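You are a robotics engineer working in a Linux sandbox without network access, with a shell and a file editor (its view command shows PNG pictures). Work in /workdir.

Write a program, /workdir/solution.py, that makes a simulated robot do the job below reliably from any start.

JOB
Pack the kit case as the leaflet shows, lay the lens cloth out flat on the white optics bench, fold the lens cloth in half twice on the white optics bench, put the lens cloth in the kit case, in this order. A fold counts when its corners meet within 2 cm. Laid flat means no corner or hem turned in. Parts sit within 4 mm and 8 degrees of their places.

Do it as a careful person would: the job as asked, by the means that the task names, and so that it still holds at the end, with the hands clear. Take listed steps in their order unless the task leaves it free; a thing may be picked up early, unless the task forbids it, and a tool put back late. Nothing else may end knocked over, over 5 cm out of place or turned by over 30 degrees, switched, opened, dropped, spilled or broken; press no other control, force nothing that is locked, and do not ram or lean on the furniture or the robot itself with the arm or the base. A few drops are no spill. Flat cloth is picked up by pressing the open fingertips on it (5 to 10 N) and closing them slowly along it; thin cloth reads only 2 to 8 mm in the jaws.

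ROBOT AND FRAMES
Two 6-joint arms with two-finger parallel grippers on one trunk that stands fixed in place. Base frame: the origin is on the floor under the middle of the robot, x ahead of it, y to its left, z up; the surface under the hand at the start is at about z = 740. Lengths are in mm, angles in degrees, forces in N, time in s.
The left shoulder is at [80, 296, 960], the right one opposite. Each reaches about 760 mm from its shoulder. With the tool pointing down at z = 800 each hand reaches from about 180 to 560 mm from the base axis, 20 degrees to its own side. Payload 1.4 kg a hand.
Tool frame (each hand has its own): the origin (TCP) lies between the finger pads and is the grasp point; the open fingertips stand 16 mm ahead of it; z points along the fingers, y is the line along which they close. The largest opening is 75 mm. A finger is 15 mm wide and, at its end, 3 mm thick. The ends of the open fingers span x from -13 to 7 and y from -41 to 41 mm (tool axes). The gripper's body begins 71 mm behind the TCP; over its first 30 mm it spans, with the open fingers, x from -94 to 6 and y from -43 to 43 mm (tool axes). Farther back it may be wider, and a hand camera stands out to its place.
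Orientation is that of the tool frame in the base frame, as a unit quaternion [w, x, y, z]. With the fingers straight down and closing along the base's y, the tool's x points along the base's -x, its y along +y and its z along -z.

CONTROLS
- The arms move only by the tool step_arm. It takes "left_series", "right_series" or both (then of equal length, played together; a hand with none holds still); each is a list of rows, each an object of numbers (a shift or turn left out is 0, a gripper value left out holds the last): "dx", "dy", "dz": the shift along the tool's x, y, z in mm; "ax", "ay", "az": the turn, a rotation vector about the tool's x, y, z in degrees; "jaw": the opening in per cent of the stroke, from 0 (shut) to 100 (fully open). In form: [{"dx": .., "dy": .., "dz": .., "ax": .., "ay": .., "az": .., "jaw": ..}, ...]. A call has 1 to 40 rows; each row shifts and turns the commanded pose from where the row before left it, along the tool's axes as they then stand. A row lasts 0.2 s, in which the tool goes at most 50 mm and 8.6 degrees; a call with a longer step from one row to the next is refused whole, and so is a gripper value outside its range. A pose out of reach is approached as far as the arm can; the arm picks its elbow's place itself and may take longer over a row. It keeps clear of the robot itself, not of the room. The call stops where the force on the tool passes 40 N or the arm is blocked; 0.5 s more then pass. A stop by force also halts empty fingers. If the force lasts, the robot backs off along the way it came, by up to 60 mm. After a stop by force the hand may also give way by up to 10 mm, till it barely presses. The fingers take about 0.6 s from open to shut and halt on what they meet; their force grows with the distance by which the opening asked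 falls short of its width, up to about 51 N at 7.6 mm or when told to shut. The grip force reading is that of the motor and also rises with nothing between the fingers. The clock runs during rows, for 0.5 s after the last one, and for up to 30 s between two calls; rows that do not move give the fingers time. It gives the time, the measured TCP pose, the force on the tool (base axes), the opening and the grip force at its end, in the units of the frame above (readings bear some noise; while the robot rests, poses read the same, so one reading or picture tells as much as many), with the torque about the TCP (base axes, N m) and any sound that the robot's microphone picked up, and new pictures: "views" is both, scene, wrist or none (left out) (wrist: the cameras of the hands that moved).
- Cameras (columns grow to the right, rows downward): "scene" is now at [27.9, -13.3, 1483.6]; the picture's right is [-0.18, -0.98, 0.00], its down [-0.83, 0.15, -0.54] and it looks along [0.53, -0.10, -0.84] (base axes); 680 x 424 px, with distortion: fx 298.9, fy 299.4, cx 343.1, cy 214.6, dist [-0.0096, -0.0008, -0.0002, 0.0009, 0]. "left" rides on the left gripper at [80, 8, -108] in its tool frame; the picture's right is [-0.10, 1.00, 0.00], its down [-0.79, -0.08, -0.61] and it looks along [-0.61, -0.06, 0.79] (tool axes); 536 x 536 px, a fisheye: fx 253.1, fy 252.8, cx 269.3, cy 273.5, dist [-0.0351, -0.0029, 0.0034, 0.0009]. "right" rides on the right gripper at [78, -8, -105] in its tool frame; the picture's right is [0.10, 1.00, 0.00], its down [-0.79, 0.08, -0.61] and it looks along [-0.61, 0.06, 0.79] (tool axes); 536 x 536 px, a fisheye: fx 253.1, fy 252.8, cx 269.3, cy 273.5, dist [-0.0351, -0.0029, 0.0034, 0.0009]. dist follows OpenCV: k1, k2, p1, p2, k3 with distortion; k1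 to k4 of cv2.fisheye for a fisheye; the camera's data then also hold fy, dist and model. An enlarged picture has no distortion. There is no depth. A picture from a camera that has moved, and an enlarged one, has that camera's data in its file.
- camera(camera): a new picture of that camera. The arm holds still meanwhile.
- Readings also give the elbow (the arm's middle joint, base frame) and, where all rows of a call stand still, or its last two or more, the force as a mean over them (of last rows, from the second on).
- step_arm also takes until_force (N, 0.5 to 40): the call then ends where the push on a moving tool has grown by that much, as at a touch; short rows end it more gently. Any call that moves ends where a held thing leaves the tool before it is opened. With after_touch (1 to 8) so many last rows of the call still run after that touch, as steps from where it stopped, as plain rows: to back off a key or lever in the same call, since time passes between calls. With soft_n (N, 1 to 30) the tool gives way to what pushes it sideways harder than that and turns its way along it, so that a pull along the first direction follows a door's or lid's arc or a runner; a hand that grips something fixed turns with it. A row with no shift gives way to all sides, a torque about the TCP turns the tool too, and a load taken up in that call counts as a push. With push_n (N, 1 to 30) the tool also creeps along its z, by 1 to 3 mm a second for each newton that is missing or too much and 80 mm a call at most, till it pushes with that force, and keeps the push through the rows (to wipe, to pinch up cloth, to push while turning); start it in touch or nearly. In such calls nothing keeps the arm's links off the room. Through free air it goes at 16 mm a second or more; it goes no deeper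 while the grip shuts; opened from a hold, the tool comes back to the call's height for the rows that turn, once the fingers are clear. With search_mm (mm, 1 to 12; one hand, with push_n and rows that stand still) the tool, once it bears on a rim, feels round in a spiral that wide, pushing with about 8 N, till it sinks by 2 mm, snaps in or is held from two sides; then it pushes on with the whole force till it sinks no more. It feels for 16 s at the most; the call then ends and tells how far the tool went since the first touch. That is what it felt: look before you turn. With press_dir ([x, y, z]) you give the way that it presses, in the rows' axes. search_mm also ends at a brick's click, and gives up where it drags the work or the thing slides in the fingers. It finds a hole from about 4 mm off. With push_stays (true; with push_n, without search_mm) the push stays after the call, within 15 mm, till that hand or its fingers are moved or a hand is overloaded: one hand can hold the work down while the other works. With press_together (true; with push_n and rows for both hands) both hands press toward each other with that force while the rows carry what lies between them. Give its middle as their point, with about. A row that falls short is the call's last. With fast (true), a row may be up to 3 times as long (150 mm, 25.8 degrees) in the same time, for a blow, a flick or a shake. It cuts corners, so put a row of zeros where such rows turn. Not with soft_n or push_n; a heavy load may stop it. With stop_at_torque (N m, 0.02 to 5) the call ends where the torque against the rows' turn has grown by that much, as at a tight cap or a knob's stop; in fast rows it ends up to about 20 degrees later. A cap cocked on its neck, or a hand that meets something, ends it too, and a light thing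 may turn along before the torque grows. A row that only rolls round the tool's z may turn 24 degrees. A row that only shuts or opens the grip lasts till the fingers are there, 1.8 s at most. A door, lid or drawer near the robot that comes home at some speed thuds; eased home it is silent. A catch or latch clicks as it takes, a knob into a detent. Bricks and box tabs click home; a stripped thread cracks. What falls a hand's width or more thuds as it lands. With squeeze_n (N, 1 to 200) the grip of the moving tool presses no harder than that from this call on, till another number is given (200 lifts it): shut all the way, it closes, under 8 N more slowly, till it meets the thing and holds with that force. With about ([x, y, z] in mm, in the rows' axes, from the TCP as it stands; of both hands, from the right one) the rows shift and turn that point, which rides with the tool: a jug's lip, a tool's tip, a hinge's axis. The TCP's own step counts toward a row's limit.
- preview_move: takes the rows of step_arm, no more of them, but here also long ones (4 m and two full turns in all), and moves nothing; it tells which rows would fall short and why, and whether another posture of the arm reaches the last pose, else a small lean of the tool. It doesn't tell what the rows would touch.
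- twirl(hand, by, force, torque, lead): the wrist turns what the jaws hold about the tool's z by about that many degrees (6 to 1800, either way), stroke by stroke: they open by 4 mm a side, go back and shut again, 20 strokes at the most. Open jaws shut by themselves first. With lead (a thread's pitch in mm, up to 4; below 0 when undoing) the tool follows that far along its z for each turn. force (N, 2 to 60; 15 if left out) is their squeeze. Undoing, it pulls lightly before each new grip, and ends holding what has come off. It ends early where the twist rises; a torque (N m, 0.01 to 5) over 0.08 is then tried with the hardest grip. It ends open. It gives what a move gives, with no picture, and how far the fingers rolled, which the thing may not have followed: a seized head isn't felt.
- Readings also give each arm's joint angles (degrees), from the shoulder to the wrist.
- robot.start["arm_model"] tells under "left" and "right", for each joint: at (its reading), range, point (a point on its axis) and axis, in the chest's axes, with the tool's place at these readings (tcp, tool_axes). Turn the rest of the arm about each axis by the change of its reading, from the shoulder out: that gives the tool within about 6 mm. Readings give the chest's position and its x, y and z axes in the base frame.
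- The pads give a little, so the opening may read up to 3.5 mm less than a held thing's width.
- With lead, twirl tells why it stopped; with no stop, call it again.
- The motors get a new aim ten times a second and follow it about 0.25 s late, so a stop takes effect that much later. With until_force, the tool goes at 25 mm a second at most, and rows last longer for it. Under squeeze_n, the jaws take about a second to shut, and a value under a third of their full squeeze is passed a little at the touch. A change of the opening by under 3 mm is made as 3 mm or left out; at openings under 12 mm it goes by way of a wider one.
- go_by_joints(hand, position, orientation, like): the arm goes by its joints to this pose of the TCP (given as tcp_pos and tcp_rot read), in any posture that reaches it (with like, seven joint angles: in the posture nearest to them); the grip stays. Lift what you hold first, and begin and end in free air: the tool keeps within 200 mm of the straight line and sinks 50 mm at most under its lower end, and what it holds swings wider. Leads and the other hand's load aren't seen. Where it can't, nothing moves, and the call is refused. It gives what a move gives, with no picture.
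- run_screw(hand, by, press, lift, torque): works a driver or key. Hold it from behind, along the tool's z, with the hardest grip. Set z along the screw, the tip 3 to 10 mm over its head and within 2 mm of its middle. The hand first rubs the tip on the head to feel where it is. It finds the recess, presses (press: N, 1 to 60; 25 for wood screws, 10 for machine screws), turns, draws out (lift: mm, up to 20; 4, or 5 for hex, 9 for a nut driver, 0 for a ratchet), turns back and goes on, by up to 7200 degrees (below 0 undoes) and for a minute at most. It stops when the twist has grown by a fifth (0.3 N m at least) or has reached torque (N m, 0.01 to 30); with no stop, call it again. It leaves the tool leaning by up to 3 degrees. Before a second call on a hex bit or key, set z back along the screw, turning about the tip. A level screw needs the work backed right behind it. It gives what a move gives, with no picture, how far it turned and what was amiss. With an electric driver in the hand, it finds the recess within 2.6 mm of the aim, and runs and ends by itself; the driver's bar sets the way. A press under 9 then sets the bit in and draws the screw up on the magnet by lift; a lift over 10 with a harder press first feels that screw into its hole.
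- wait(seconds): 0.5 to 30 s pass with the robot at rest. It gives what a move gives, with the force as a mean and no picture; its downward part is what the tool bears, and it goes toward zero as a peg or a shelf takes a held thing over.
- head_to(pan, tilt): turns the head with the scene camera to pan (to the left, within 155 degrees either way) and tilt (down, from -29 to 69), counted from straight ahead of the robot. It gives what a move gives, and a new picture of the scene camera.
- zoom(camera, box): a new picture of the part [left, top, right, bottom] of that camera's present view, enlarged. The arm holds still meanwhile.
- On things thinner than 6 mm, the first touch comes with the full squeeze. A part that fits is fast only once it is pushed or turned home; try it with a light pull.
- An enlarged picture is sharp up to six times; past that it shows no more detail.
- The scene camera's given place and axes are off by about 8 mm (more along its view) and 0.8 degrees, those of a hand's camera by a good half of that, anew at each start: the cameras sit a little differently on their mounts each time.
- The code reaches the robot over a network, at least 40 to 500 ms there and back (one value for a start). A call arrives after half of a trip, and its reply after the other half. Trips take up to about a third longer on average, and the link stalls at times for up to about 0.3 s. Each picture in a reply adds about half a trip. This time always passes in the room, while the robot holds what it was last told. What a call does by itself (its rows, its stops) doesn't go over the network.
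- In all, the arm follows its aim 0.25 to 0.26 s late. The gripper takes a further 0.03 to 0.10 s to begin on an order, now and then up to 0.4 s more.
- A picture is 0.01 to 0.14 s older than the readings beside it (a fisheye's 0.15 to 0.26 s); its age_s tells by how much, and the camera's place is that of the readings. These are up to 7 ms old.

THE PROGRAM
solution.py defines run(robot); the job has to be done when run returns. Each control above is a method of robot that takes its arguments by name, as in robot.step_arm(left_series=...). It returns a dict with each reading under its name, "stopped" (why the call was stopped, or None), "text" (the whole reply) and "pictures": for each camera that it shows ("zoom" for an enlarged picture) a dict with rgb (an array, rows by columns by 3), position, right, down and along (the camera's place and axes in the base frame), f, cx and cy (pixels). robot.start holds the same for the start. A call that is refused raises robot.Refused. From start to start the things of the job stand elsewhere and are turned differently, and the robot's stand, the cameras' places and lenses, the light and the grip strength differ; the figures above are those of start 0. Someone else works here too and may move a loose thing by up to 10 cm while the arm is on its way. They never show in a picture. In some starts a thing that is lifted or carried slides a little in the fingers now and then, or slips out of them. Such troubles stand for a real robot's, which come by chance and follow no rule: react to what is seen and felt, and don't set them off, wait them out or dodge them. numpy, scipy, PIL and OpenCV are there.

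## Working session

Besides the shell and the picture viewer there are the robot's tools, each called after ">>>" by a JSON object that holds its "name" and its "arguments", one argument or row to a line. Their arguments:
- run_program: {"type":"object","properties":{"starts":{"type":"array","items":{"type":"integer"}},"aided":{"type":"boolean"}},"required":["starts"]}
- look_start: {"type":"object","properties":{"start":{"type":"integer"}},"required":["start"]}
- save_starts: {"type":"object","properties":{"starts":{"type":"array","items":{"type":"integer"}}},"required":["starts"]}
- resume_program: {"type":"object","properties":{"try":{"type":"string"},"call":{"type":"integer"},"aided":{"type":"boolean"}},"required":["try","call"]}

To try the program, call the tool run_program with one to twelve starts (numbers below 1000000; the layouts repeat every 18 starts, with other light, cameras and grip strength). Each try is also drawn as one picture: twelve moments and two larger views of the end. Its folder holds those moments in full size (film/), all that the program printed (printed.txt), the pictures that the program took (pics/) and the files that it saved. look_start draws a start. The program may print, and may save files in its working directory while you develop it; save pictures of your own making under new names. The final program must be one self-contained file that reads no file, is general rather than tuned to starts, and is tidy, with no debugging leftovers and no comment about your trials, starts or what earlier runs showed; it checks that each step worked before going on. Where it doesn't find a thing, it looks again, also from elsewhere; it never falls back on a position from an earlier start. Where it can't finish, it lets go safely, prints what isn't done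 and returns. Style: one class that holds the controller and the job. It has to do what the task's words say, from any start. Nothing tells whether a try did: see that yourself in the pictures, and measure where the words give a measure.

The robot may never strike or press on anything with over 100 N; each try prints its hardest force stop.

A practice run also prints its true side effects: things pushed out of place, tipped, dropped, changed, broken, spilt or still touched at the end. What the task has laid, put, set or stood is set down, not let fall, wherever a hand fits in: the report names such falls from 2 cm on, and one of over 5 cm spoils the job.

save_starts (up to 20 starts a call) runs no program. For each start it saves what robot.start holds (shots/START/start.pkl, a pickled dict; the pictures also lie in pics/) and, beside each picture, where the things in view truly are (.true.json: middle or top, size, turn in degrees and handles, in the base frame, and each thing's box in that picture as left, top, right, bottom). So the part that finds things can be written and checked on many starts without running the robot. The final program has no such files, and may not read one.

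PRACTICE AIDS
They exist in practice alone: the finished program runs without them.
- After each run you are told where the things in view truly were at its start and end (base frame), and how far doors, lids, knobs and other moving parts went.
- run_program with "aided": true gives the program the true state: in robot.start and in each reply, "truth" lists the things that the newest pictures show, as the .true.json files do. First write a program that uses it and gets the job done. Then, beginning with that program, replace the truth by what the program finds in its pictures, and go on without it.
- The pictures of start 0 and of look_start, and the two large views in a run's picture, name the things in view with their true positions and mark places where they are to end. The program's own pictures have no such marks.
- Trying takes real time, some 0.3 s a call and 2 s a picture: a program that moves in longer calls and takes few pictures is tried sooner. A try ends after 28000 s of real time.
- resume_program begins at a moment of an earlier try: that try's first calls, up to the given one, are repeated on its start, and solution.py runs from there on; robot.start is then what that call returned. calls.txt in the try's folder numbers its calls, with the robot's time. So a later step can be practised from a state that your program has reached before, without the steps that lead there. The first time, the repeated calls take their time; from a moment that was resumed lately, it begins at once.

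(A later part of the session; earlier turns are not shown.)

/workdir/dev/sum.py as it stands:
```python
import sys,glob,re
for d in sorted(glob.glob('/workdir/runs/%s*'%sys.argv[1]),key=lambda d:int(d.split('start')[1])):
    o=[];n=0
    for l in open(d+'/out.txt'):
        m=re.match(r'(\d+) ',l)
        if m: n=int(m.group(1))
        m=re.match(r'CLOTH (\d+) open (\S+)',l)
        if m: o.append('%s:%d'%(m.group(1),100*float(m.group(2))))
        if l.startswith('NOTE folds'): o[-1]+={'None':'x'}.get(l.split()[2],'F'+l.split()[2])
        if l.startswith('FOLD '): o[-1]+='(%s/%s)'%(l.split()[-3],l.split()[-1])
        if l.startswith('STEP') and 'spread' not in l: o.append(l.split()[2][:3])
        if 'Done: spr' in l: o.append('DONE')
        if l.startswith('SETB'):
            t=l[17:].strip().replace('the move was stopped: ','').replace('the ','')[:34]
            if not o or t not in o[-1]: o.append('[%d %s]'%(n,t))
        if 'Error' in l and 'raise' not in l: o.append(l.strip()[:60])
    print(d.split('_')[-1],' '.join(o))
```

```bash
cd /workdir && wc -l src/*.py && cat dev/mk.sh
```

```text
  293 src/00_head.py
  379 src/10_core.py
  146 src/20_motion.py
  133 src/30_find.py
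  254 src/40_pack.py
  113 src/50_see_cloth.py
  119 src/60_cloth.py
  109 src/70_spread.py
  138 src/80_fold.py
   42 src/90_run.py
 1726 total
#!/bin/bash
cd /workdir; echo 0 > /tmp/variant; if [ $# = 0 ]; then cat src/[0-9]*.py > solution.py; else cat src/[0-9]*.py exp/dev.py "$@" > solution.py; fi; python3 -m py_compile solution.py; python3 -m pyflakes solution.py 2>/dev/null | grep -v redefin | head
cd /tmp && python3 - <<'P'
import runpy,re
g=runpy.run_path('/workdir/solution.py'); s=open('/workdir/solution.py').read()
assigned=set(re.findall(r'self\.(\w+)',' '.join(l.rsplit(' = ',1)[0] for l in s.split('\n') if ' = ' in l and l.strip().startswith('self.'))))
print('loads; unknown:',sorted(a for a in set(re.findall(r'self\.(\w+)',s)) if not hasattr(g['KitPacker'],a) and a not in assigned))
P
```

```bash
cd /workdir && cat src/50_see_cloth.py
```

```text
    # ------------------------------------------------------------------ seeing the cloth

    def hem(self, view):
        """The cloth's outline as points 2 mm apart, anticlockwise, and which of them border on something bright."""
        mask = cv2.morphologyEx(coloured(view, "cloth").astype(np.uint8), cv2.MORPH_CLOSE, disc(2))
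        rims = [rim[:, 0] for rim in cv2.findContours(mask, cv2.RETR_EXTERNAL, cv2.CHAIN_APPROX_NONE)[0]]
        rims = [rim for rim in rims if len(rim) > 60 and length(self.on_level(view, rim.mean(0)) - [450, 0, BENCH]) < 750]
        if not rims:
            raise Setback("the cloth is not in sight")
        pixels = ndimage.gaussian_filter1d(max(rims, key=cv2.contourArea).astype(float), 0.8, 0, mode="wrap")
        points = self.on_level(view, pixels, BENCH + 2)
        run = np.cumsum(length(points - np.roll(points, 1, 0)))
        points = np.transpose([np.interp(np.arange(0, run[-1], 2.0), run, axis, period=run[-1]) for axis in points.T])
        outward = np.cross(unit(np.roll(points, -2, 0) - np.roll(points, 2, 0)), UP)
        beside = self.project(view, points + 4 * outward)
        return points, in_picture(view, beside) & ~sample(coloured(view, "lens"), beside, 0)

    def corners(self, view):
        """The pointed places of the cloth's outline: tip, heading outward, and how unlike a true corner each is."""
        points, free = self.hem(view)
        ahead, behind = ([np.roll(points, side * step, 0) for step in (3, 8, 13, 30)] for side in (-1, 1))
        first, second = unit(ahead[2] - ahead[0]), unit(behind[2] - behind[0])
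        angle = np.degrees(np.arctan2(np.cross(first, second)[:, 2], (first * second).sum(1))) % 360
        jut = np.cross(points - behind[0], unit(ahead[0] - behind[0]))[:, 2]
        jut += np.cross(points - behind[1], unit(ahead[1] - behind[1]))[:, 2]
        found = []
        for i in np.flatnonzero((jut == ndimage.maximum_filter1d(jut, 11, mode="wrap")) & (jut > 7) & free):
            bent = sum(abs(np.cross(way[i], spot[i] - side[0][i])[2])
                       for way, side in ((first, ahead), (second, behind)) for spot in (points, side[1]))
            apex = crossing(ahead[2][i], ahead[3][i] - ahead[2][i], behind[2][i], behind[3][i] - behind[2][i])
            tip, reach = (apex, 3) if length(apex - points[i]) < 12 else (points[i], 2)
            out = heading(unit(tip - ahead[reach][i]) + unit(tip - behind[reach][i]))
            found.append(Corner(tip, out, abs(angle[i] - 88) / 15 + bent / 3))
        return found

    def sight(self, view, corners, radius):
        """These corners as a new picture shows them; those that it does not show stay as they are."""
        seen = self.corners(view)
        def mismatch(old, new):
            return length(new.tip - old.tip) / radius + abs(wrap(new.out - old.out)) / 45 + new.flaw / 6
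        return [min(seen + [old], key=lambda new: 1.7 if new is old else mismatch(old, new)) for old in corners]

    def look_at_cloth(self, hands=tuple(SIDE)):
        """An enlarged picture of the whole cloth, taken with these hands out of the way."""
        self.park(hands)
        for aside in (80, 400, -300):
            self.face([450, aside, BENCH])
            try:
                points = self.hem(self.scene)[0]
            except Setback:
                continue
            return self.close_up((points[:, None] + box((-30, 30), (-30, 30), (0,))).reshape(-1, 3))
        raise Setback("the cloth is not in sight")

    def sheet(self, view):
        """The four-sided figure that fits the cloth's outline. A corner's flaw is how far the cloth falls short of it."""
        points = self.hem(view)[0]
        outs = wrap(cv2.minAreaRect(points[:, :2].astype(np.float32))[2], 90) + np.array([45, 135, -135, -45])
        ends = [np.argmax(points @ toward(out)) for out in outs]
        sides = [np.array_split(stretch(points, first, last), 8) for first, last in zip(ends, np.roll(ends, -1))]
        tips = [crossing(*line_through(np.concatenate(sides[i - 1][4:7])), *line_through(np.concatenate(sides[i][1:4])))
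                for i in range(4)]
        return Sheet(*(Corner(tip, out, length(points - tip).min()) for tip, out in zip(tips, outs)))

    @staticmethod
    def axis(sheet):
        """The heading from a sheet's near side to its far side, to judge by all four sides."""
        far_left, near_left, near_right, far_right = (corner.tip for corner in sheet)
        ahead, left = far_left + far_right - near_left - near_right, far_left + near_left - far_right - near_right
        return heading(ahead + np.cross(left, UP))

    @staticmethod
    def shear(sheet):
        """How far to the left of the far side a sheet's near side lies."""
        far_left, near_left, near_right, far_right = (corner.tip for corner in sheet)
        return (near_left + near_right - far_left - far_right) @ unit(far_left + near_left - far_right - near_right) / 2

    def measure(self, view, sheet):
        """The lengths of a sheet's left, near, right and far side, and how far the hem strays from them."""
        points = self.hem(view)[0]
        tips = np.array([corner.tip for corner in sheet])
        sides = np.roll(tips, -1, 0) - tips
        inside = np.cross(unit(sides), points[:, None] - tips)[..., 2].min(1)
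        return length(sides), np.abs(inside[length(points[:, None] - tips).min(1) > 40]).max(initial=0)

    def is_spread(self, view, sheet):
        """Whether the cloth lies flat, with no hem or corner turned in."""
        sides, stray = self.measure(view, sheet)
        return max(np.abs(sides - CLOTH - 3).max() - 2, stray, *(corner.flaw for corner in sheet)) < 9 + self.lays // 6

    def is_folded(self, view, sheet, allowance):
        """Whether the outline is that of a quarter of the cloth, with its four loose corners together."""
        if self.spine is None:
            return False
        (sides, stray), points = self.measure(view, sheet), self.hem(view)[0]
        self.spine += wrap(self.axis(sheet) + 45 - self.spine, 90)
        first, last = (points[np.argmin(points @ toward(self.spine + aside))] for aside in (-35, 35))
        size = np.sqrt(cv2.contourArea(points[:, :2].astype(np.float32)))
        return max(length(first - last) - 20, 2 * abs(size - 149) - 10, np.abs(sides - 152).max() - 14, stray - 10) < allowance

    def near_hems(self, view):
        """Pairs of a left and a right corner with a straight edge between them that faces the robot, the best first."""
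        points, options = self.hem(view)[0], []
        if cv2.contourArea(points[:, :2].astype(np.float32)) < 0.57 * CLOTH ** 2:
            return []
        for left, right in itertools.permutations(self.corners(view), 2):
            edge = right.tip - left.tip
            between = stretch(points, *(np.argmin(length(points - corner.tip)) for corner in (left, right)))
            bent, skew = np.abs(np.cross(unit(edge), between - left.tip)[:, 2]).max(), abs(wrap(heading(edge) + 90))
            if 190 < length(edge) < CLOTH + 30 and skew < 50 and bent < 30:
                options.append((left.flaw + right.flaw + abs(length(edge) - CLOTH) / 8 + bent / 4 + skew / 15, left, right))
        return [option[1:] for option in sorted(options, key=lambda option: option[0])]
```

```bash
cd /workdir && cat src/60_cloth.py src/70_spread.py
```

```text
    # ------------------------------------------------------------------ handling cloth

    def tip(self, hand):
        return apply(self.pose(hand), TIP)

    def yaw(self, hand):
        return wrap(heading(self.pose(hand)[:3, 1]) - 90)

    def holds_cloth(self, hand):
        return 0.25 < self.opening(hand) < 15 and self.reply[hand + "_grip_force"] > 2

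    def upright(self, hand, point, yaw, roll=0, span=0, least_tilt=0):
        """A pose with the fingertips side by side at a point, tilted no more than is needed, or None."""
        body, other = self.hand_points(hand, span), OTHER[hand]
        neighbour = apply(self.pose(other), np.r_[self.hand_points(other, 0)[::5], [-WRIST_TO_TCP]])
        for tilt in np.arange(least_tilt, 38, 3):
            axes = tool_axes(yaw, tilt, roll)
            pose = frame(point - axes @ TIP + 6 * abs(axes[2, 0]) * UP, axes)
            if self.first_in_reach(hand, [pose], 5) is not None:
                points = apply(pose, body)
                wrists = length(apply(pose, -WRIST_TO_TCP) - neighbour[-1])
                if self.clearance(points) > 4 and wrists > 175 and length(points[::5, None] - neighbour).min() > 45 - 1.2 * least_tilt:
                    return pose
        return None

    def pinch_pose(self, hand, grasp):
        """The pose in which a hand begins to shut: the inner finger rests on the cloth, the outer on the bench."""
        spot, out, yaw, span, least_tilt, roll = grasp
        middle = self.ground(spot) + UP + span / 2 * toward(out)
        return self.upright(hand, middle, yaw, roll * np.sign(wrap(yaw - out)), span, least_tilt)

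    def choose_pinch(self, hand, spot, out, swings, yaws=(90, -90), span=48, least_tilt=0, roll=3.5):
        """The most upright pinch at a spot, turned by one of the swings from the heading out, or None."""
        options = []
        for swing, yaw in itertools.product(swings, yaws):
            room = (spot[0] - self.front_edge - 6) / max(-toward(out + swing)[0], 0.01)
            grasp = Pinch(spot, out + swing, out + swing + yaw, np.clip(room, 28, span), least_tilt, roll)
            pose = self.pinch_pose(hand, grasp)
            if pose is not None:
                twist = abs(np.degrees(joints(hand, pose)[5]))
                options.append((max(np.degrees(np.arccos(-pose[2, 2])), 12) + 0.3 * abs(swing) + 0.03 * twist, grasp))
        return min(options, key=lambda option: option[0])[1] if options else None

    def hover(self, grasps, **options):
        """Brings open hands over the places of their pinches, and gives the poses in which these begin."""
        poses = {hand: grasp and self.pinch_pose(hand, grasp) for hand, grasp in grasps.items()}
        if any(pose is None for pose in poses.values()):
            raise Setback("a hand cannot get at the cloth")
        far = max(length((pose[:3, 3] - self.place(hand))[:2]) for hand, pose in poses.items()) > 40
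        ways = {hand: [shifted(pose, lift * UP) for lift in (100, 55)[not far:]] for hand, pose in poses.items()}
        self.travel(ways, jaw=min(grasp.span for grasp in grasps.values()), **options)
        return poses

    def gather(self, grasps, poses, span):
        """Presses the open fingertips down and closes them slowly, going on where a call is cut short."""
        force = 7.5
        for _ in range(4):
            openings = np.r_[np.arange(min(span, *map(self.opening, poses)), 2, -3.9), np.zeros(6)]
            loads = force * np.minimum(np.arange(len(openings))[::-1] / 3, 1)
            ways = {hand: [shifted(poses[hand], -0.4 * (grasp.roll > 0) * (span - opening) * toward(grasp.out)) for opening in openings]
                    for hand, grasp in grasps.items()}
            if self.press({hand: way[0] for hand, way in ways.items()}, TIP, [force])["stopped"]:
                raise Setback("a hand was stopped on its way down to the cloth")
            steps = {hand: [self.loaded(hand, pose, TIP, load) for pose, load in zip(way, loads)]
                     for hand, way in ways.items()}
            if not self.play(steps, openings, squeeze_n=200)["stopped"]:
                return

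    def pinch(self, grasps, farther):
        """Hands pinch up the cloth; one that got nothing reaches farther in."""
        for _ in range(3):
            span = min(grasp.span if grasp else 0 for grasp in grasps.values())
            poses = self.hover({hand: grasp and grasp._replace(span=span) for hand, grasp in grasps.items()})
            self.travel({hand: [shifted(pose, 24 * UP)] for hand, pose in poses.items()})
            self.move({hand: [pose] for hand, pose in poses.items()}, pace=10, relative=True)
            self.gather(grasps, poses, span)
            grasps = {hand: grasp._replace(spot=grasp.spot - farther * toward(grasp.out))
                      for hand, grasp in grasps.items() if not self.holds_cloth(hand)}
            if not grasps:
                return
            self.rise(grasps, BENCH + 50, pace=8, jaw=20)
        raise Setback("the fingers did not get hold of the cloth")

    def pinch_by_sight(self, corners, plan):
        """Each hand looks at its corners from close by; plan(hand, corners) gives the pinch."""
        self.hover({hand: plan(hand, own) for hand, own in corners.items()}, rest=1, views="wrist")
        seen = {hand: self.sight(self.view(self.reply, hand), own, 18) for hand, own in corners.items()}
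        if all(new is old for hand in corners for new, old in zip(seen[hand], corners[hand])):
            raise Setback("the cloth is not where it was")
        self.pinch({hand: plan(hand, own) for hand, own in seen.items()}, 8)

    @staticmethod
    def tilt_apart(apart):
        """The least tilt that keeps two hands clear of each other, if they face each other this far apart."""
        return np.clip((272 - apart) / 4.8, 0, 36)

    def tilted(self, hand, point, yaw):
        """A pose with the fingertips at a point, tilted or leant as the reach needs."""
        way = point - SHOULDER * [1, SIDE[hand], 1]
        aside = np.clip(yaw - heading(way), -102, 102)
        tilts = np.arange(6, np.clip(90 - abs(aside), 7, 38) if length(way) > 450 else 38, 3)
        poses = [frame(point, tool_axes(heading(way) + aside, tilt)) @ frame(-TIP) for tilt in tilts]
        pose = self.first_in_reach(hand, poses, 5)
        return self.leaning(hand, poses[-1 if length(way) > 450 else 0], 5) if pose is None else pose

    def lead(self, ways, pace=30, **options):
        """Leads fingertips that hold cloth through lists of points, each with a yaw."""
        paths = {hand: [self.tilted(hand, point, yaw) for point, yaw in way] for hand, way in ways.items()}
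        self.travel(paths, pace=pace, **options)
        if not all(map(self.holds_cloth, ways)):
            raise Setback("the cloth slipped out of the fingers")

    def lift(self, hands, by):
        self.travel({hand: [shifted(self.pose(hand), by * UP)] for hand in hands}, pace=18)

    def open_and_rise(self, hands):
        self.grip(hands, 8, 16, 24, 36)
        self.lift(hands, 70)

    # ------------------------------------------------------------------ spreading the cloth

    def case_side(self):
        return apply(self.pose("case"), SHAPES["case"][0])[:, 1].max()

    def work_place(self):
        """Where the middle of the spread cloth's near hem belongs, with room from the leaflet and the case."""
        y = max(self.case_side() + CLOTH / 2 + 45, 20)
        foot = apply(self.leaflet, grid([0], np.arange(-210, 211, 10), 0)[0])
        back = foot[np.abs(foot[:, 1] - y) < CLOTH / 2 + 20, 0].min(initial=800)
        return np.array([min(max(self.front_edge + 32, 282), max(back - CLOTH - 12, self.front_edge + 12)), y, BENCH])

    def take_any(self, hands, corners, top_layer=False):
        """One of these hands pinches the first of these corners that it can get at. Gives that hand, or None."""
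        for corner, order in itertools.product(corners, range(len(hands))):
            hand = sorted(hands, key=lambda hand: -SIDE[hand] * (corner.tip[1] + 60))[order]
            if top_layer:
                grasp = self.choose_pinch(hand, corner.tip - 80 * toward(corner.out), corner.out, (45, -45), span=40, roll=0)
            else:
                grasp = self.choose_pinch(hand, corner.tip - 30 * toward(corner.out), corner.out, (0, 25, -25, 50, -50, 80, -80))
            if grasp:
                self.pinch({hand: grasp}, 14)
                return hand
        return None

    def trail(self, hand, yaw):
        """Lets the cloth hang from a hand, then draws it out on the bench toward that hand's side."""
        side, x, tip = SIDE[hand], max(self.front_edge + 125, 390), self.tip(hand)
        start = max(self.case_side() + 80, -200) if hand == "left" else 330
        way = [np.array([x, start + side * run, BENCH + z]) for run, z in ((70, 425), (0, 415), (120, 295), (290, 125), (420, 60))]
        self.lift([hand], 50)
        self.lead({hand: [(point, yaw) for point in [at_height((tip + way[0]) / 2, BENCH + 300)] + way[:2]]}, pace=36, rest=2)
        self.lead({hand: [(point, yaw) for point in way[2:]]})

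    def take_two_tips(self, view):
        """One hand trails the cloth by a tip, so that it lies like a kite; the other takes a side tip of the kite.

        After a fold, and now and then if the cloth does not open, the first hand takes the top layer alone.
        """
        points = self.hem(view)[0]
        middle, loose_end = points.mean(0), -28 if self.spine is None else self.spine + 180
        top_layer, self.rounds, self.spine = self.rounds % 3 == 0, self.rounds + 1, None
        def promise(corner):
            jut = corner.tip - middle
            return length(jut) + 0.8 * jut @ toward(loose_end) - 2.5 * corner.flaw + self.random.normal(0, 8 * max(self.rounds - 2, 0))
        blunt = [Corner(point, heading(point - middle), 0) for point in points[::20]]
        tips = sorted(self.corners(view), key=promise)[::-1] + sorted(blunt, key=promise)[::-1]
        holder = self.take_any(SIDE, tips, top_layer)
        if holder is None:
            raise Setback("no hand can get at the cloth")
        for yaw, farthest in ((0, 320), (-60, 345), (30, 420)):
            self.trail(holder, yaw * SIDE[holder])
            view, held = self.look_at_cloth([OTHER[holder]]), self.tip(holder)
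            if length(self.hem(view)[0] - held).max() < 250:
                self.rounds = 0
                break
            tips = [corner for corner in self.corners(view) if 150 + 10 * corner.flaw < length(corner.tip - held) < farthest]
            tips.sort(key=lambda corner: corner.flaw + abs(length(corner.tip - held) - 250) / 20)
            if self.take_any([OTHER[holder]], tips):
                return
        raise Setback("no second tip of the cloth was found")

    def take_near_hem(self, view):
        """Both hands pinch the best near hem that they can get at, just inside of its corners."""
        for left, right in self.near_hems(view):
            across, width = heading(left.tip - right.tip), length(left.tip - right.tip)
            def plan(hand, corners):
                spot = corners[0].tip - 13 * SIDE[hand] * toward(across) + 23 * toward(across - 90)
                return self.choose_pinch(hand, spot, across + 90, (0, 12, -12, 24, -24, 36, -36, 50, -50),
                                         (90 * SIDE[hand],), least_tilt=self.tilt_apart(width - 26))
            promising = len(self.hems) < 4 and width > min(max(self.hems, default=0) + 15, CLOTH - 15)
            if promising and plan("left", [left]) and plan("right", [right]):
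                self.hems.append(width)
                self.pinch_by_sight({"left": [left], "right": [right]}, plan)
                return True
        return False

    def lay(self):
        """Hangs the cloth taut between the hands and lays it out, away from the robot.

        Drawn up over the bench's edge, its lower hem cannot tuck under. It keeps sharp bends,
        so it is let go while it still slants down from the fingers.
        """
        (near, y, _), edge = self.work_place(), self.front_edge
        inward = {hand: toward(self.yaw(hand)) @ (self.tip(OTHER[hand]) - self.tip(hand)) > 0 for hand in SIDE}
        def apart():
            return length(self.tip("left") - self.tip("right"))
        def both(*way):
            return {hand: [(np.array([x, y + side * width / 2, BENCH + z]), -side * yaw * inward[hand]) for x, z, yaw in way]
                    for hand, side in SIDE.items()}
        width = max(apart() - 8, 240)
        self.lift(SIDE, 50)
        self.lead(both((near + 70, 170, 70), (near + 50, 315, 80)))
        while apart() > width - 10 and width < 400:
            width += 22
            self.lead(both((near + 50, 315, 80)), pace=12, rest=1)
        width = apart() + 5
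        self.lead(both((max(edge - 35, 190), 305, 80), (max(edge - 35, 190), 215, 80)), pace=22)
        self.lead(both((edge + 150, 150, 80), (near + 255, 42, 70)), pace=18)
        self.open_and_rise(SIDE)
        self.lays += 1

    def spread(self, view):
        if not self.take_near_hem(view):
            self.hems.clear()
            self.take_two_tips(view)
        self.lay()
```

```bash
cd /workdir && cat src/80_fold.py src/90_run.py exp/full2.py exp/full.py
```

```text
    # ------------------------------------------------------------------ folding and stowing the cloth

    def slant(self, sheet):
        """Shut fingertips draw one diagonal out, so that the near hem lies a little to the right of the far one.

        That makes up for the outer layer's longer way round the second fold.
        """
        ends = (sheet.far_left, sheet.near_right) if self.shear(sheet) > -8 else (sheet.near_left, sheet.far_right)
        along, ways = unit(ends[0].tip - ends[1].tip), {}
        for (hand, side), end in zip(SIDE.items(), ends):
            options = ([self.upright(hand, end.tip - side * back * along, side * yaw) for back in (55, 41, 41)]
                       for yaw in (0, -30, 30, -60, 60, -90, 90))
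            ways[hand] = next((way for way in options if all(pose is not None for pose in way)), None)
            if ways[hand] is None:
                return
        self.travel({hand: [shifted(way[0], lift * UP) for lift in (100, 25)] for hand, way in ways.items()}, jaw=0)
        self.move({hand: way[:1] for hand, way in ways.items()}, pace=8, relative=True)
        self.follow({hand: [self.loaded(hand, pose, TIP, force) for pose, force in zip(way, (5, 5, 0))]
                     for hand, way in ways.items()}, 5)
        self.lift(SIDE, 70)

    def fold(self, sheet):
        """Both hands lift the cloth by its middle line, so that its halves hang side by side, and lay these down as one."""
        ahead, inset, span = self.axis(sheet), 14, 46
        self.folds, self.rounds, self.hems, self.spine = self.folds + 1, 0, [], None
        ends = {"left": sheet.far_left.tip + sheet.near_left.tip, "right": sheet.far_right.tip + sheet.near_right.tip}
        spots = {hand: ends[hand] / 2 - side * inset * toward(ahead + 90) for hand, side in SIDE.items()}
        self.pinch({hand: Pinch(spots[hand] + span / 2 * toward(ahead), ahead + 180, ahead - 90 * side, span, 0, 0)
                    for hand, side in SIDE.items()}, 0)
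        x, y, edge = (self.tip("left") + self.tip("right"))[0] / 2, min(self.front_edge - 110, 140), self.front_edge
        width = length(self.tip("left") - self.tip("right")) + 14
        def both(pace, *way):
            self.lead({hand: [(np.array([x, y + side * width / 2, BENCH + z]), -90 * side) for x, z in way]
                       for hand, side in SIDE.items()}, pace, rest=1)
        self.lift(SIDE, 60)
        both(18, (x, 120), (x - 40, 175))
        low = 95 if edge > 238 else 128  # Close to the trunk, the grippers have to stay above its board.
        both(22, (edge - 30, 175), (edge - 30, low))
        both(16, (edge + 40, low - 10), (edge + 120, low / 2), (edge + 165, 12))
        self.turn_over()

    def turn_over(self):
        """The left hand leads its end of the crease round to the other end, so that its half rolls over like a page.

        The page's loose corner trails behind the hand. How far it overhangs the hem below tells how far it has to go.
        """
        start, end = self.tip("left"), self.tip("right")
        pivot, half = at_height((start + end) / 2 + [10, -7, 0], BENCH), length(start - end) / 2
        def swing(*way):
            self.lead({"left": [(pivot + (half + out) * toward(angle) + z * UP, angle - 185) for angle, out, z in way]},
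                      pace=14, rest=1)
        def outermost(width):
            points = self.hem(self.close_up(pivot + box((-230, 0), (-200, 60), (0,))))[0]
            points = points[points[:, 0] < points[:, 0].min() + 80]
            return points[points[:, 1] < points[:, 1].min() + width].min(0)
        self.open_and_rise(["right"])
        self.park(["right"])
        self.face(pivot)
        swing(*[(angle, 0, 45) for angle in (101, 117, 133)], *[(angle, 2, 25) for angle in (149, 165, 181, 197)])
        swing((213, 1, 40), (228, -2, 55))
        lower, angle = outermost(25), 246
        for look in range(4):
            swing((angle, -3, 67))
            near, right, _ = lower - outermost(75)
            behind = np.clip(near - max(right, 0), 0, 30)
            if look > 1 and (behind < 4 or look == 3):
                break
            angle += (3.3 + 0.45 * behind) * (1 if look else 0.35)
        swing((angle + 3, 0, 45), (angle + 5, 4, 25))
        self.open_and_rise(["left"])
        self.spine = 45

    def slide(self, middle, goal, by):
        """The left hand presses its open fingers on the folded cloth and turns it while it moves its middle to the goal."""
        by = np.clip(by / 0.87, -156, 156)
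        way = [self.tilted("left", at_height(middle + share * (goal - middle), BENCH + 4), (share - 0.5) * by - 25)
               for share in np.linspace(0, 1, 24)]
        self.travel({"left": [shifted(way[0], lift * UP) for lift in (100, 25)]}, jaw=72)
        self.go("left", way[0], pace=10, relative=True)
        self.press({"left": way[0]}, TIP, [7])
        yaw = self.yaw("left")
        self.follow({"left": [self.loaded("left", pose, TIP, 7) for pose in way]}, 12, rest=1)
        self.spine += 0.87 * wrap(self.yaw("left") - yaw)
        self.press({"left": self.pose("left")}, TIP, [4, 0])
        self.lift(["left"], 70)

    def stow(self, corner, tray):
        """Draws the folded cloth by its closed corner over the tray's wall; if it hung free, its layers would part."""
        def plan(hand, corners):
            return self.choose_pinch(hand, corners[0].tip - 28 * toward(corner.out), corner.out, (0, 12, -12), (90,))
        self.pinch_by_sight({"right": [corner]}, plan)
        ahead, start = heading(tray[:3, 0]), apply(inverse(tray), self.tip("right"))
        way = [((0, 240, 22), 0), ((0, 185, 40), 0), ((0, 150, 75), 0), ((0, 80, 85), 0), ((0, 40, 80), 0),
               ((-10, 0, 65), -10), ((-35, -35, 45), -25), ((-62, -62, 18), -40)]
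        self.lift(["right"], 12)
        self.lead({"right": [(apply(tray, point), ahead + yaw) for point, yaw in way if point[1] < start[1] - 10]}, pace=18)
        self.open_and_rise(["right"])

    def bring_in(self, sheet):
        """Stows the folded cloth, or first slides it beside the tray, with its closed corner toward it."""
        self.look_for()
        tray, middle = self.pose("case") @ frame(TRAY), np.mean([corner.tip for corner in sheet], 0)
        goal, by = np.array([tray[0, 3], max(self.case_side() + 170, 0), BENCH]), wrap(-90 - self.spine)
        if abs(by) > 15 or (np.abs(goal - middle)[:2] > (35, 55)).any():
            self.slide(middle, goal, by)
        else:
            self.stow(min(sheet, key=lambda corner: corner.tip[1]), tray)

    def put_cloth_away(self):
        """Looks at the cloth after every step, and takes the step that its state calls for."""
        step = None
        for _ in range(30):
            view = self.look_at_cloth()
            sheet = self.sheet(view)
            if self.is_folded(view, sheet, self.folds - 1 + 7 * (step != self.fold)):
                if self.over_tray(self.hem(view)[0], 8):
                    return
                step = self.bring_in
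            elif self.is_spread(view, sheet):
                step = self.fold if step == self.slant or -13 < self.shear(sheet) < -3.5 else self.slant
            else:
                step = None
                self.spread(view)
                continue
            step(sheet)
        raise Setback("the cloth does not stay in shape")

    def drop_off(self, hands):
        """Lays cloth that these hands hold down well inside of the bench, with one hand alone."""
        keeper = min(hands, key=lambda hand: -SIDE[hand])
        if self.tip(keeper)[0] < self.front_edge + 60 and len(hands) == 2:
            self.lead({hand: [(self.tip(hand) + [90, 0, 40], self.yaw(hand))] for hand in hands})
        self.grip([OTHER[keeper]], 20, 40)
        self.park([OTHER[keeper]])
        self.trail(keeper, 0)
        self.lead({keeper: [(at_height(self.tip(keeper) + [0, 15 * SIDE[keeper], 0], BENCH + 35), 0)]})
        self.open_and_rise([keeper])

    # ------------------------------------------------------------------ the job

    def free_hands(self):
        """Sets down what the hands hold and lifts them clear. The part at work has to be found anew."""
        name = self.at_work
        hand = self.things.get(name, [None])[0]
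        if hand in SIDE and self.opening(hand) > WIDTH[name] - 9:
            self.rise([hand], BENCH + 100, pace=8)
            self.set_down(hand, name, frame(self.free_spot(name)))
        self.things.pop(name, None)
        holders = [hand for hand in SIDE if name is None and self.holds_cloth(hand)]
        if holders:
            self.drop_off(holders)
        for hand in SIDE:
            if self.place(hand)[2] < BENCH + 120:
                self.grip([hand], 52, 52)
                self.rise([hand], BENCH + 130, pace=15)

    def succeeds(self, *steps):
        try:
            for step in steps:
                step()
        except (Setback, self.robot.Refused) as setback:
            print("Setback:", setback)
            return False
        return True

    def do_job(self):
        steps = [("finding the things", self.survey)]
        steps += [("packing the " + name, functools.partial(self.pack, name)) for name in PARTS]
        steps += [("spreading, folding and stowing the cloth", self.put_cloth_away)]
        while steps and any(self.succeeds(self.free_hands, steps[0][1]) for _ in range(8)):
            self.at_work = None
            print("Done:", steps.pop(0)[0])
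        if steps:
            any(self.succeeds(self.free_hands, functools.partial(self.park, SIDE)) for _ in range(3))
            print("Not done:", "; ".join(title for title, _ in steps))


def run(robot):
    KitPacker(robot).do_job()
limit(310)
_if=Dev.is_folded
def _if2(s,v,sh,a):
    r=_if(s,v,sh,a)
    if r and len(s.log)<180: say('SETBACK          forced'); return False
    return r
Dev.is_folded=_if2
def main(k): k.do_job()
limit(270)
def main(k): k.do_job()
```

```bash
cd /workdir && cat dev/flat.py dev/pads.py dev/flap.py; python3 dev/pads.py 147 2>&1 | cut -c1-200 | head -50
```

```text
exec(open('/workdir/dev/flap.py').read().split("if __name")[0])
ims=[]
for a in sys.argv[1:]:
    run,n=a.split('@'); k,e=load(run.replace('_','_start'),int(n)); v=k.view(e['r'],'scene','zoom'); P=k.hem(v)[0]; at=(P.min(0)+P.max(0))/2
    im,px=top(k,v,at,400/(np.ptp(P,axis=0).max()+25))
    c=np.array(k.T['lens cloth']['own_corners'])+(k.place('case')-k.T['kit case']['centre'])*[1,1,0]
    for p in c: cv2.circle(im,px(k.on_level(v,k.project(v,p),742)),3,(255,0,0),-1)
    cv2.putText(im,a,(120,200),0,.6,(255,0,0),2); ims.append(im)
w=min(len(ims),4)
while len(ims)%w: ims.append(ims[0]*0)
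cv2.imwrite('/workdir/dev/m.png',np.vstack([np.hstack(ims[i:i+w]) for i in range(0,len(ims),w)]))
exec(open('/workdir/dev/flap.py').read().split("if __name")[0])
import os
rows=[]
for d in sorted(sum([glob.glob('/workdir/runs/%s*'%a) for a in sys.argv[1:]],[])):
    run=os.path.basename(d)
    for m in re.finditer(r'^CLOTH (\d+) open 0\.(2[4-9]|3[0-2]).* seen',open(d+'/out.txt').read(),re.M):
        n=int(m.group(1)); k,e=load(run,n)
        if not hasattr(k,'order'): continue
        c=truth(k); mx=length(c[:,None]-c).max()
        if mx>70: continue
        v=k.view(e['r'],'scene','zoom'); P=k.hem(v)[0]; sh=k.sheet(v); mid=np.mean([q.tip for q in sh],0); out=heading(c.mean(0)-mid); out+=wrap(k.axis(sh)+45-out,90)
        ex=lambda a:P[np.argmax(P@toward(out+a))]; sides,stray=k.measure(v,sh); i=np.argmin([abs(wrap(q.out-out)) for q in sh]); sides=np.roll(sides,2-i)
        rows.append((mx,'%s@%d max %.0f | d25 %.0f d35 %.0f | sides %s stray %.0f flaw %.0f root %.1f %s'%(run.replace('start',''),n,mx,length(ex(25)-ex(-25)),length(ex(35)-ex(-35)),sides,stray,sh[i].flaw,cv2.contourArea(P[:,:2].astype(np.float32))**.5,'T'*int(k.over_tray(P,20)))))
for r in sorted(rows): print(r[1])
import sys,pickle,glob,re
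exec(''.join(open(f).read() for f in sorted(glob.glob('/workdir/src/[0-9]*.py'))))
np.set_printoptions(precision=0,suppress=True)
def load(run,n,L={}):
    if run not in L: L.clear(); L[run]=pickle.load(open('/workdir/runs/%s/log.pkl'%run,'rb'))
    l=L[run]; k=KitPacker.__new__(KitPacker); k.__dict__.update(pickle.loads(l[n]['state']))
    k.reply=next(e['r'] for e in l[n::-1] if 'left_tcp_pos' in e['r'])
    return k,l[n]
def top(k,v,at,sc=4,size=(400,400),marks=True):
    H,W=size; u=k.project(v,grid(at[0]-(np.arange(H)-H/2)/sc,at[1]-(np.arange(W)-W/2)/sc,742)).astype(np.float32)
    im=cv2.remap(v['rgb'][...,::-1].copy(),u[...,0],u[...,1],cv2.INTER_CUBIC); px=lambda p:(int(W/2-(p[1]-at[1])*sc),int(H/2-(p[0]-at[0])*sc))
    return im,px
def truth(k): return (np.array(k.T['lens cloth']['own_corners'])+(k.place('case')-k.T['kit case']['centre'])*[1,1,0])[k.order]
if __name__=='__main__':
    ims=[]
    for run in sys.argv[1:]:
        t=open('/workdir/runs/%s/out.txt'%run).read().split('\n'); i=[j for j,l in enumerate(t) if 'NOTE sight' in l][0]; n=int(t[i-1].split()[1])
        k,e=load(run,n); v=k.view(e['r'],'scene','zoom'); c=truth(k); im,px=top(k,v,c.mean(0),3)
        for i,p in enumerate(c): cv2.circle(im,px(k.on_level(v,k.project(v,p),742)),3,[(255,0,0),(0,255,0),(255,255,0),(255,0,255)][i],-1)
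        cv2.putText(im,run,(5,20),0,.6,(255,0,0),2); ims.append(im)
    while len(ims)%4: ims.append(ims[0]*0)
    cv2.imwrite('/workdir/dev/m.png',np.vstack([np.hstack(ims[i:i+4]) for i in range(0,len(ims),4)]))
147_81@264 max 11 | d25 11 d35 12 | sides [152. 146. 147. 151.] stray 2 flaw 5 root 148.3 
147_81@253 max 13 | d25 10 d35 13 | sides [149. 140. 158. 151.] stray 2 flaw 5 root 150.1 
147_85@204 max 14 | d25 2 d35 2 | sides [156. 146. 148. 147.] stray 5 flaw 0 root 149.1 
147_85@215 max 14 | d25 0 d35 3 | sides [154. 149. 148. 147.] stray 4 flaw 1 root 149.4 
147_87@162 max 14 | d25 2 d35 2 | sides [150. 147. 151. 146.] stray 2 flaw 0 root 149.7 
147_85@193 max 15 | d25 2 d35 7 | sides [149. 141. 158. 147.] stray 3 flaw 2 root 150.1 
147_76@221 max 16 | d25 2 d35 2 | sides [153. 148. 150. 147.] stray 3 flaw 2 root 148.8 
147_76@210 max 17 | d25 4 d35 4 | sides [150. 145. 158. 147.] stray 1 flaw 2 root 150.6 
147_76@232 max 17 | d25 2 d35 2 | sides [151. 149. 150. 148.] stray 2 flaw 2 root 149.2 
147_81@175 max 17 | d25 18 d35 21 | sides [152. 151. 151. 149.] stray 2 flaw 7 root 151.6 
147_76@247 max 17 | d25 2 d35 19 | sides [146. 155. 157. 149.] stray 5 flaw 7 root 152.1 T
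147_73@226 max 18 | d25 2 d35 43 | sides [149. 142. 115. 155.] stray 17 flaw 3 root 144.8 T
147_81@279 max 18 | d25 4 d35 53 | sides [151. 133. 117. 158.] stray 15 flaw 1 root 145.5 T
147_73@200 max 19 | d25 20 d35 23 | sides [151. 150. 153. 150.] stray 3 flaw 9 root 149.8 
147_73@189 max 19 | d25 11 d35 13 | sides [152. 149. 155. 151.] stray 3 flaw 7 root 150.7 
147_73@211 max 19 | d25 11 d35 22 | sides [150. 153. 151. 150.] stray 2 flaw 8 root 150.5 
147_80@199 max 21 | d25 24 d35 24 | sides [153. 158. 154. 151.] stray 4 flaw 13 root 152.5 
147_80@210 max 21 | d25 24 d35 25 | sides [152. 160. 153. 151.] stray 3 flaw 13 root 152.8 
147_85@230 max 21 | d25 2 d35 9 | sides [149. 153. 159. 153.] stray 3 flaw 2 root 154.0 T
147_80@188 max 21 | d25 20 d35 20 | sides [153. 157. 145. 149.] stray 2 flaw 10 root 151.7 
147_84@193 max 22 | d25 24 d35 24 | sides [153. 155. 157. 146.] stray 1 flaw 14 root 152.6 
147_80@225 max 24 | d25 6 d35 79 | sides [149. 137. 146. 153.] stray 15 flaw 0 root 149.1 T
147_88@289 max 28 | d25 2 d35 3 | sides [144. 144. 169. 154.] stray 2 flaw 5 root 152.8 
```

```bash
cd /workdir && python3 dev/flat.py 147_72@184 147_72@208 147_72@224 147_72@263 147_74@152 147_74@190 147_74@212 147_76@159 147_79@268 147_85@140 147_73@298 147_72@279; python3 dev/sum.py 147 | cut -c1-900
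```

```text
start72 97:20x 107:30 122:43x 132:27 147:56x 162:86x 184:98x 208:100x 224:100x 234:34 248:80x 263:97x 279:99x 301:99x SystemError: enough
start73 105:21x 115:44 131:77x 154:100F0 sla 161:100F0 189:27(19/19)F2 sli 200:27(19/19)F2 sli 211:27(19/19)F2 sto 226:25(13/18)x 238:41 254:48x 264:36 281:56x 298:97x SystemError: enough
start74 105:20x 121:43 136:95x 152:100x 174:90x 190:100x 212:100x 222:52 242:46x 252:35 269:50x 279:54 [283 a hand was stopped on its way down] 294:60x [299 a hand was stopped on its way down] 306:60x SystemError: enough
start76 109:19x 125:37 142:71x 159:99x 175:100F0 sla 182:99F0 210:26(7/17)F2 sli 221:27(8/16)F2 sli 232:27(8/17)F2 sto 247:27(5/17)F2 DONE
start79 [24 camera is not where it was] 118:21x 134:37 150:51x 160:51 165:56 170:63 186:54x 196:59 [198 out of reach] 209:62x 219:60 236:65x 251:94x 268:100x 285:99F0 sla 292:99F0 SystemError: enough
start80 [42 lens is not where it was] 104:21x 114:40 129:62x 151:99F0 sla 158:100F0 188:27(21/21)F2 sli 199:27(21/21)F2 sli 210:27(21/21)F2 sto 225:26(21/24)x 235:32(55/185) [235 no second tip of cloth was found] 245:66x 255:40 270:51x 280:52 296:52x SystemError: enough
start81 98:22x 108:37 123:86x 140:100F0 sla 147:100F0 175:26(16/17)x 185:40 200:62x 216:100F0 sla 223:99F0 253:26(6/13)F2 sli 264:26(7/11)F2 sto 279:25(6/18)x 289:33(231/231) 303:85x SystemError: enough
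start82 105:21x 115:32 [126 out of reach] 138:44x 148:36 164:61x 176:33 190:50x 200:28 217:50x 227:39 241:41x 251:48 268:83x 284:98F0 sla 291:98F0 SystemError: enough
start84 107:21x 123:32 139:55x 156:100F0 sla 163:100F0 193:27(19/22)x 205:36 223:49x 233:42 238:55 260:62x 275:97x 292:100F0 sla 299:100F0 SystemError: enough
start85 98:28x 108:42 124:71x 140:99x 156:100F0 sla 163:99F0 193:26(8/15)F2 sli 204:26(8/14)F2 sli 215:27(8/14)F2 sto 230:27(5/21)F2 DONE
start87 [46 stopped in row 7 (right hand): hel] 106:19x 116:44 132:99F0 162:25(9/14)F2 [162 forced] 178:32(173/228) 193:52x 203:33(173/237) 220:49x 230:38 249:56x 264:88x 281:99F0 SystemError: enough
start88 106:20x 122:28 139:52x 149:63 154:33 168:32x 178:50 195:46x 205:59 221:76x 237:96x 254:100F0 sla 261:100F0 289:27(8/28)x 305:37 SystemError: enough
```

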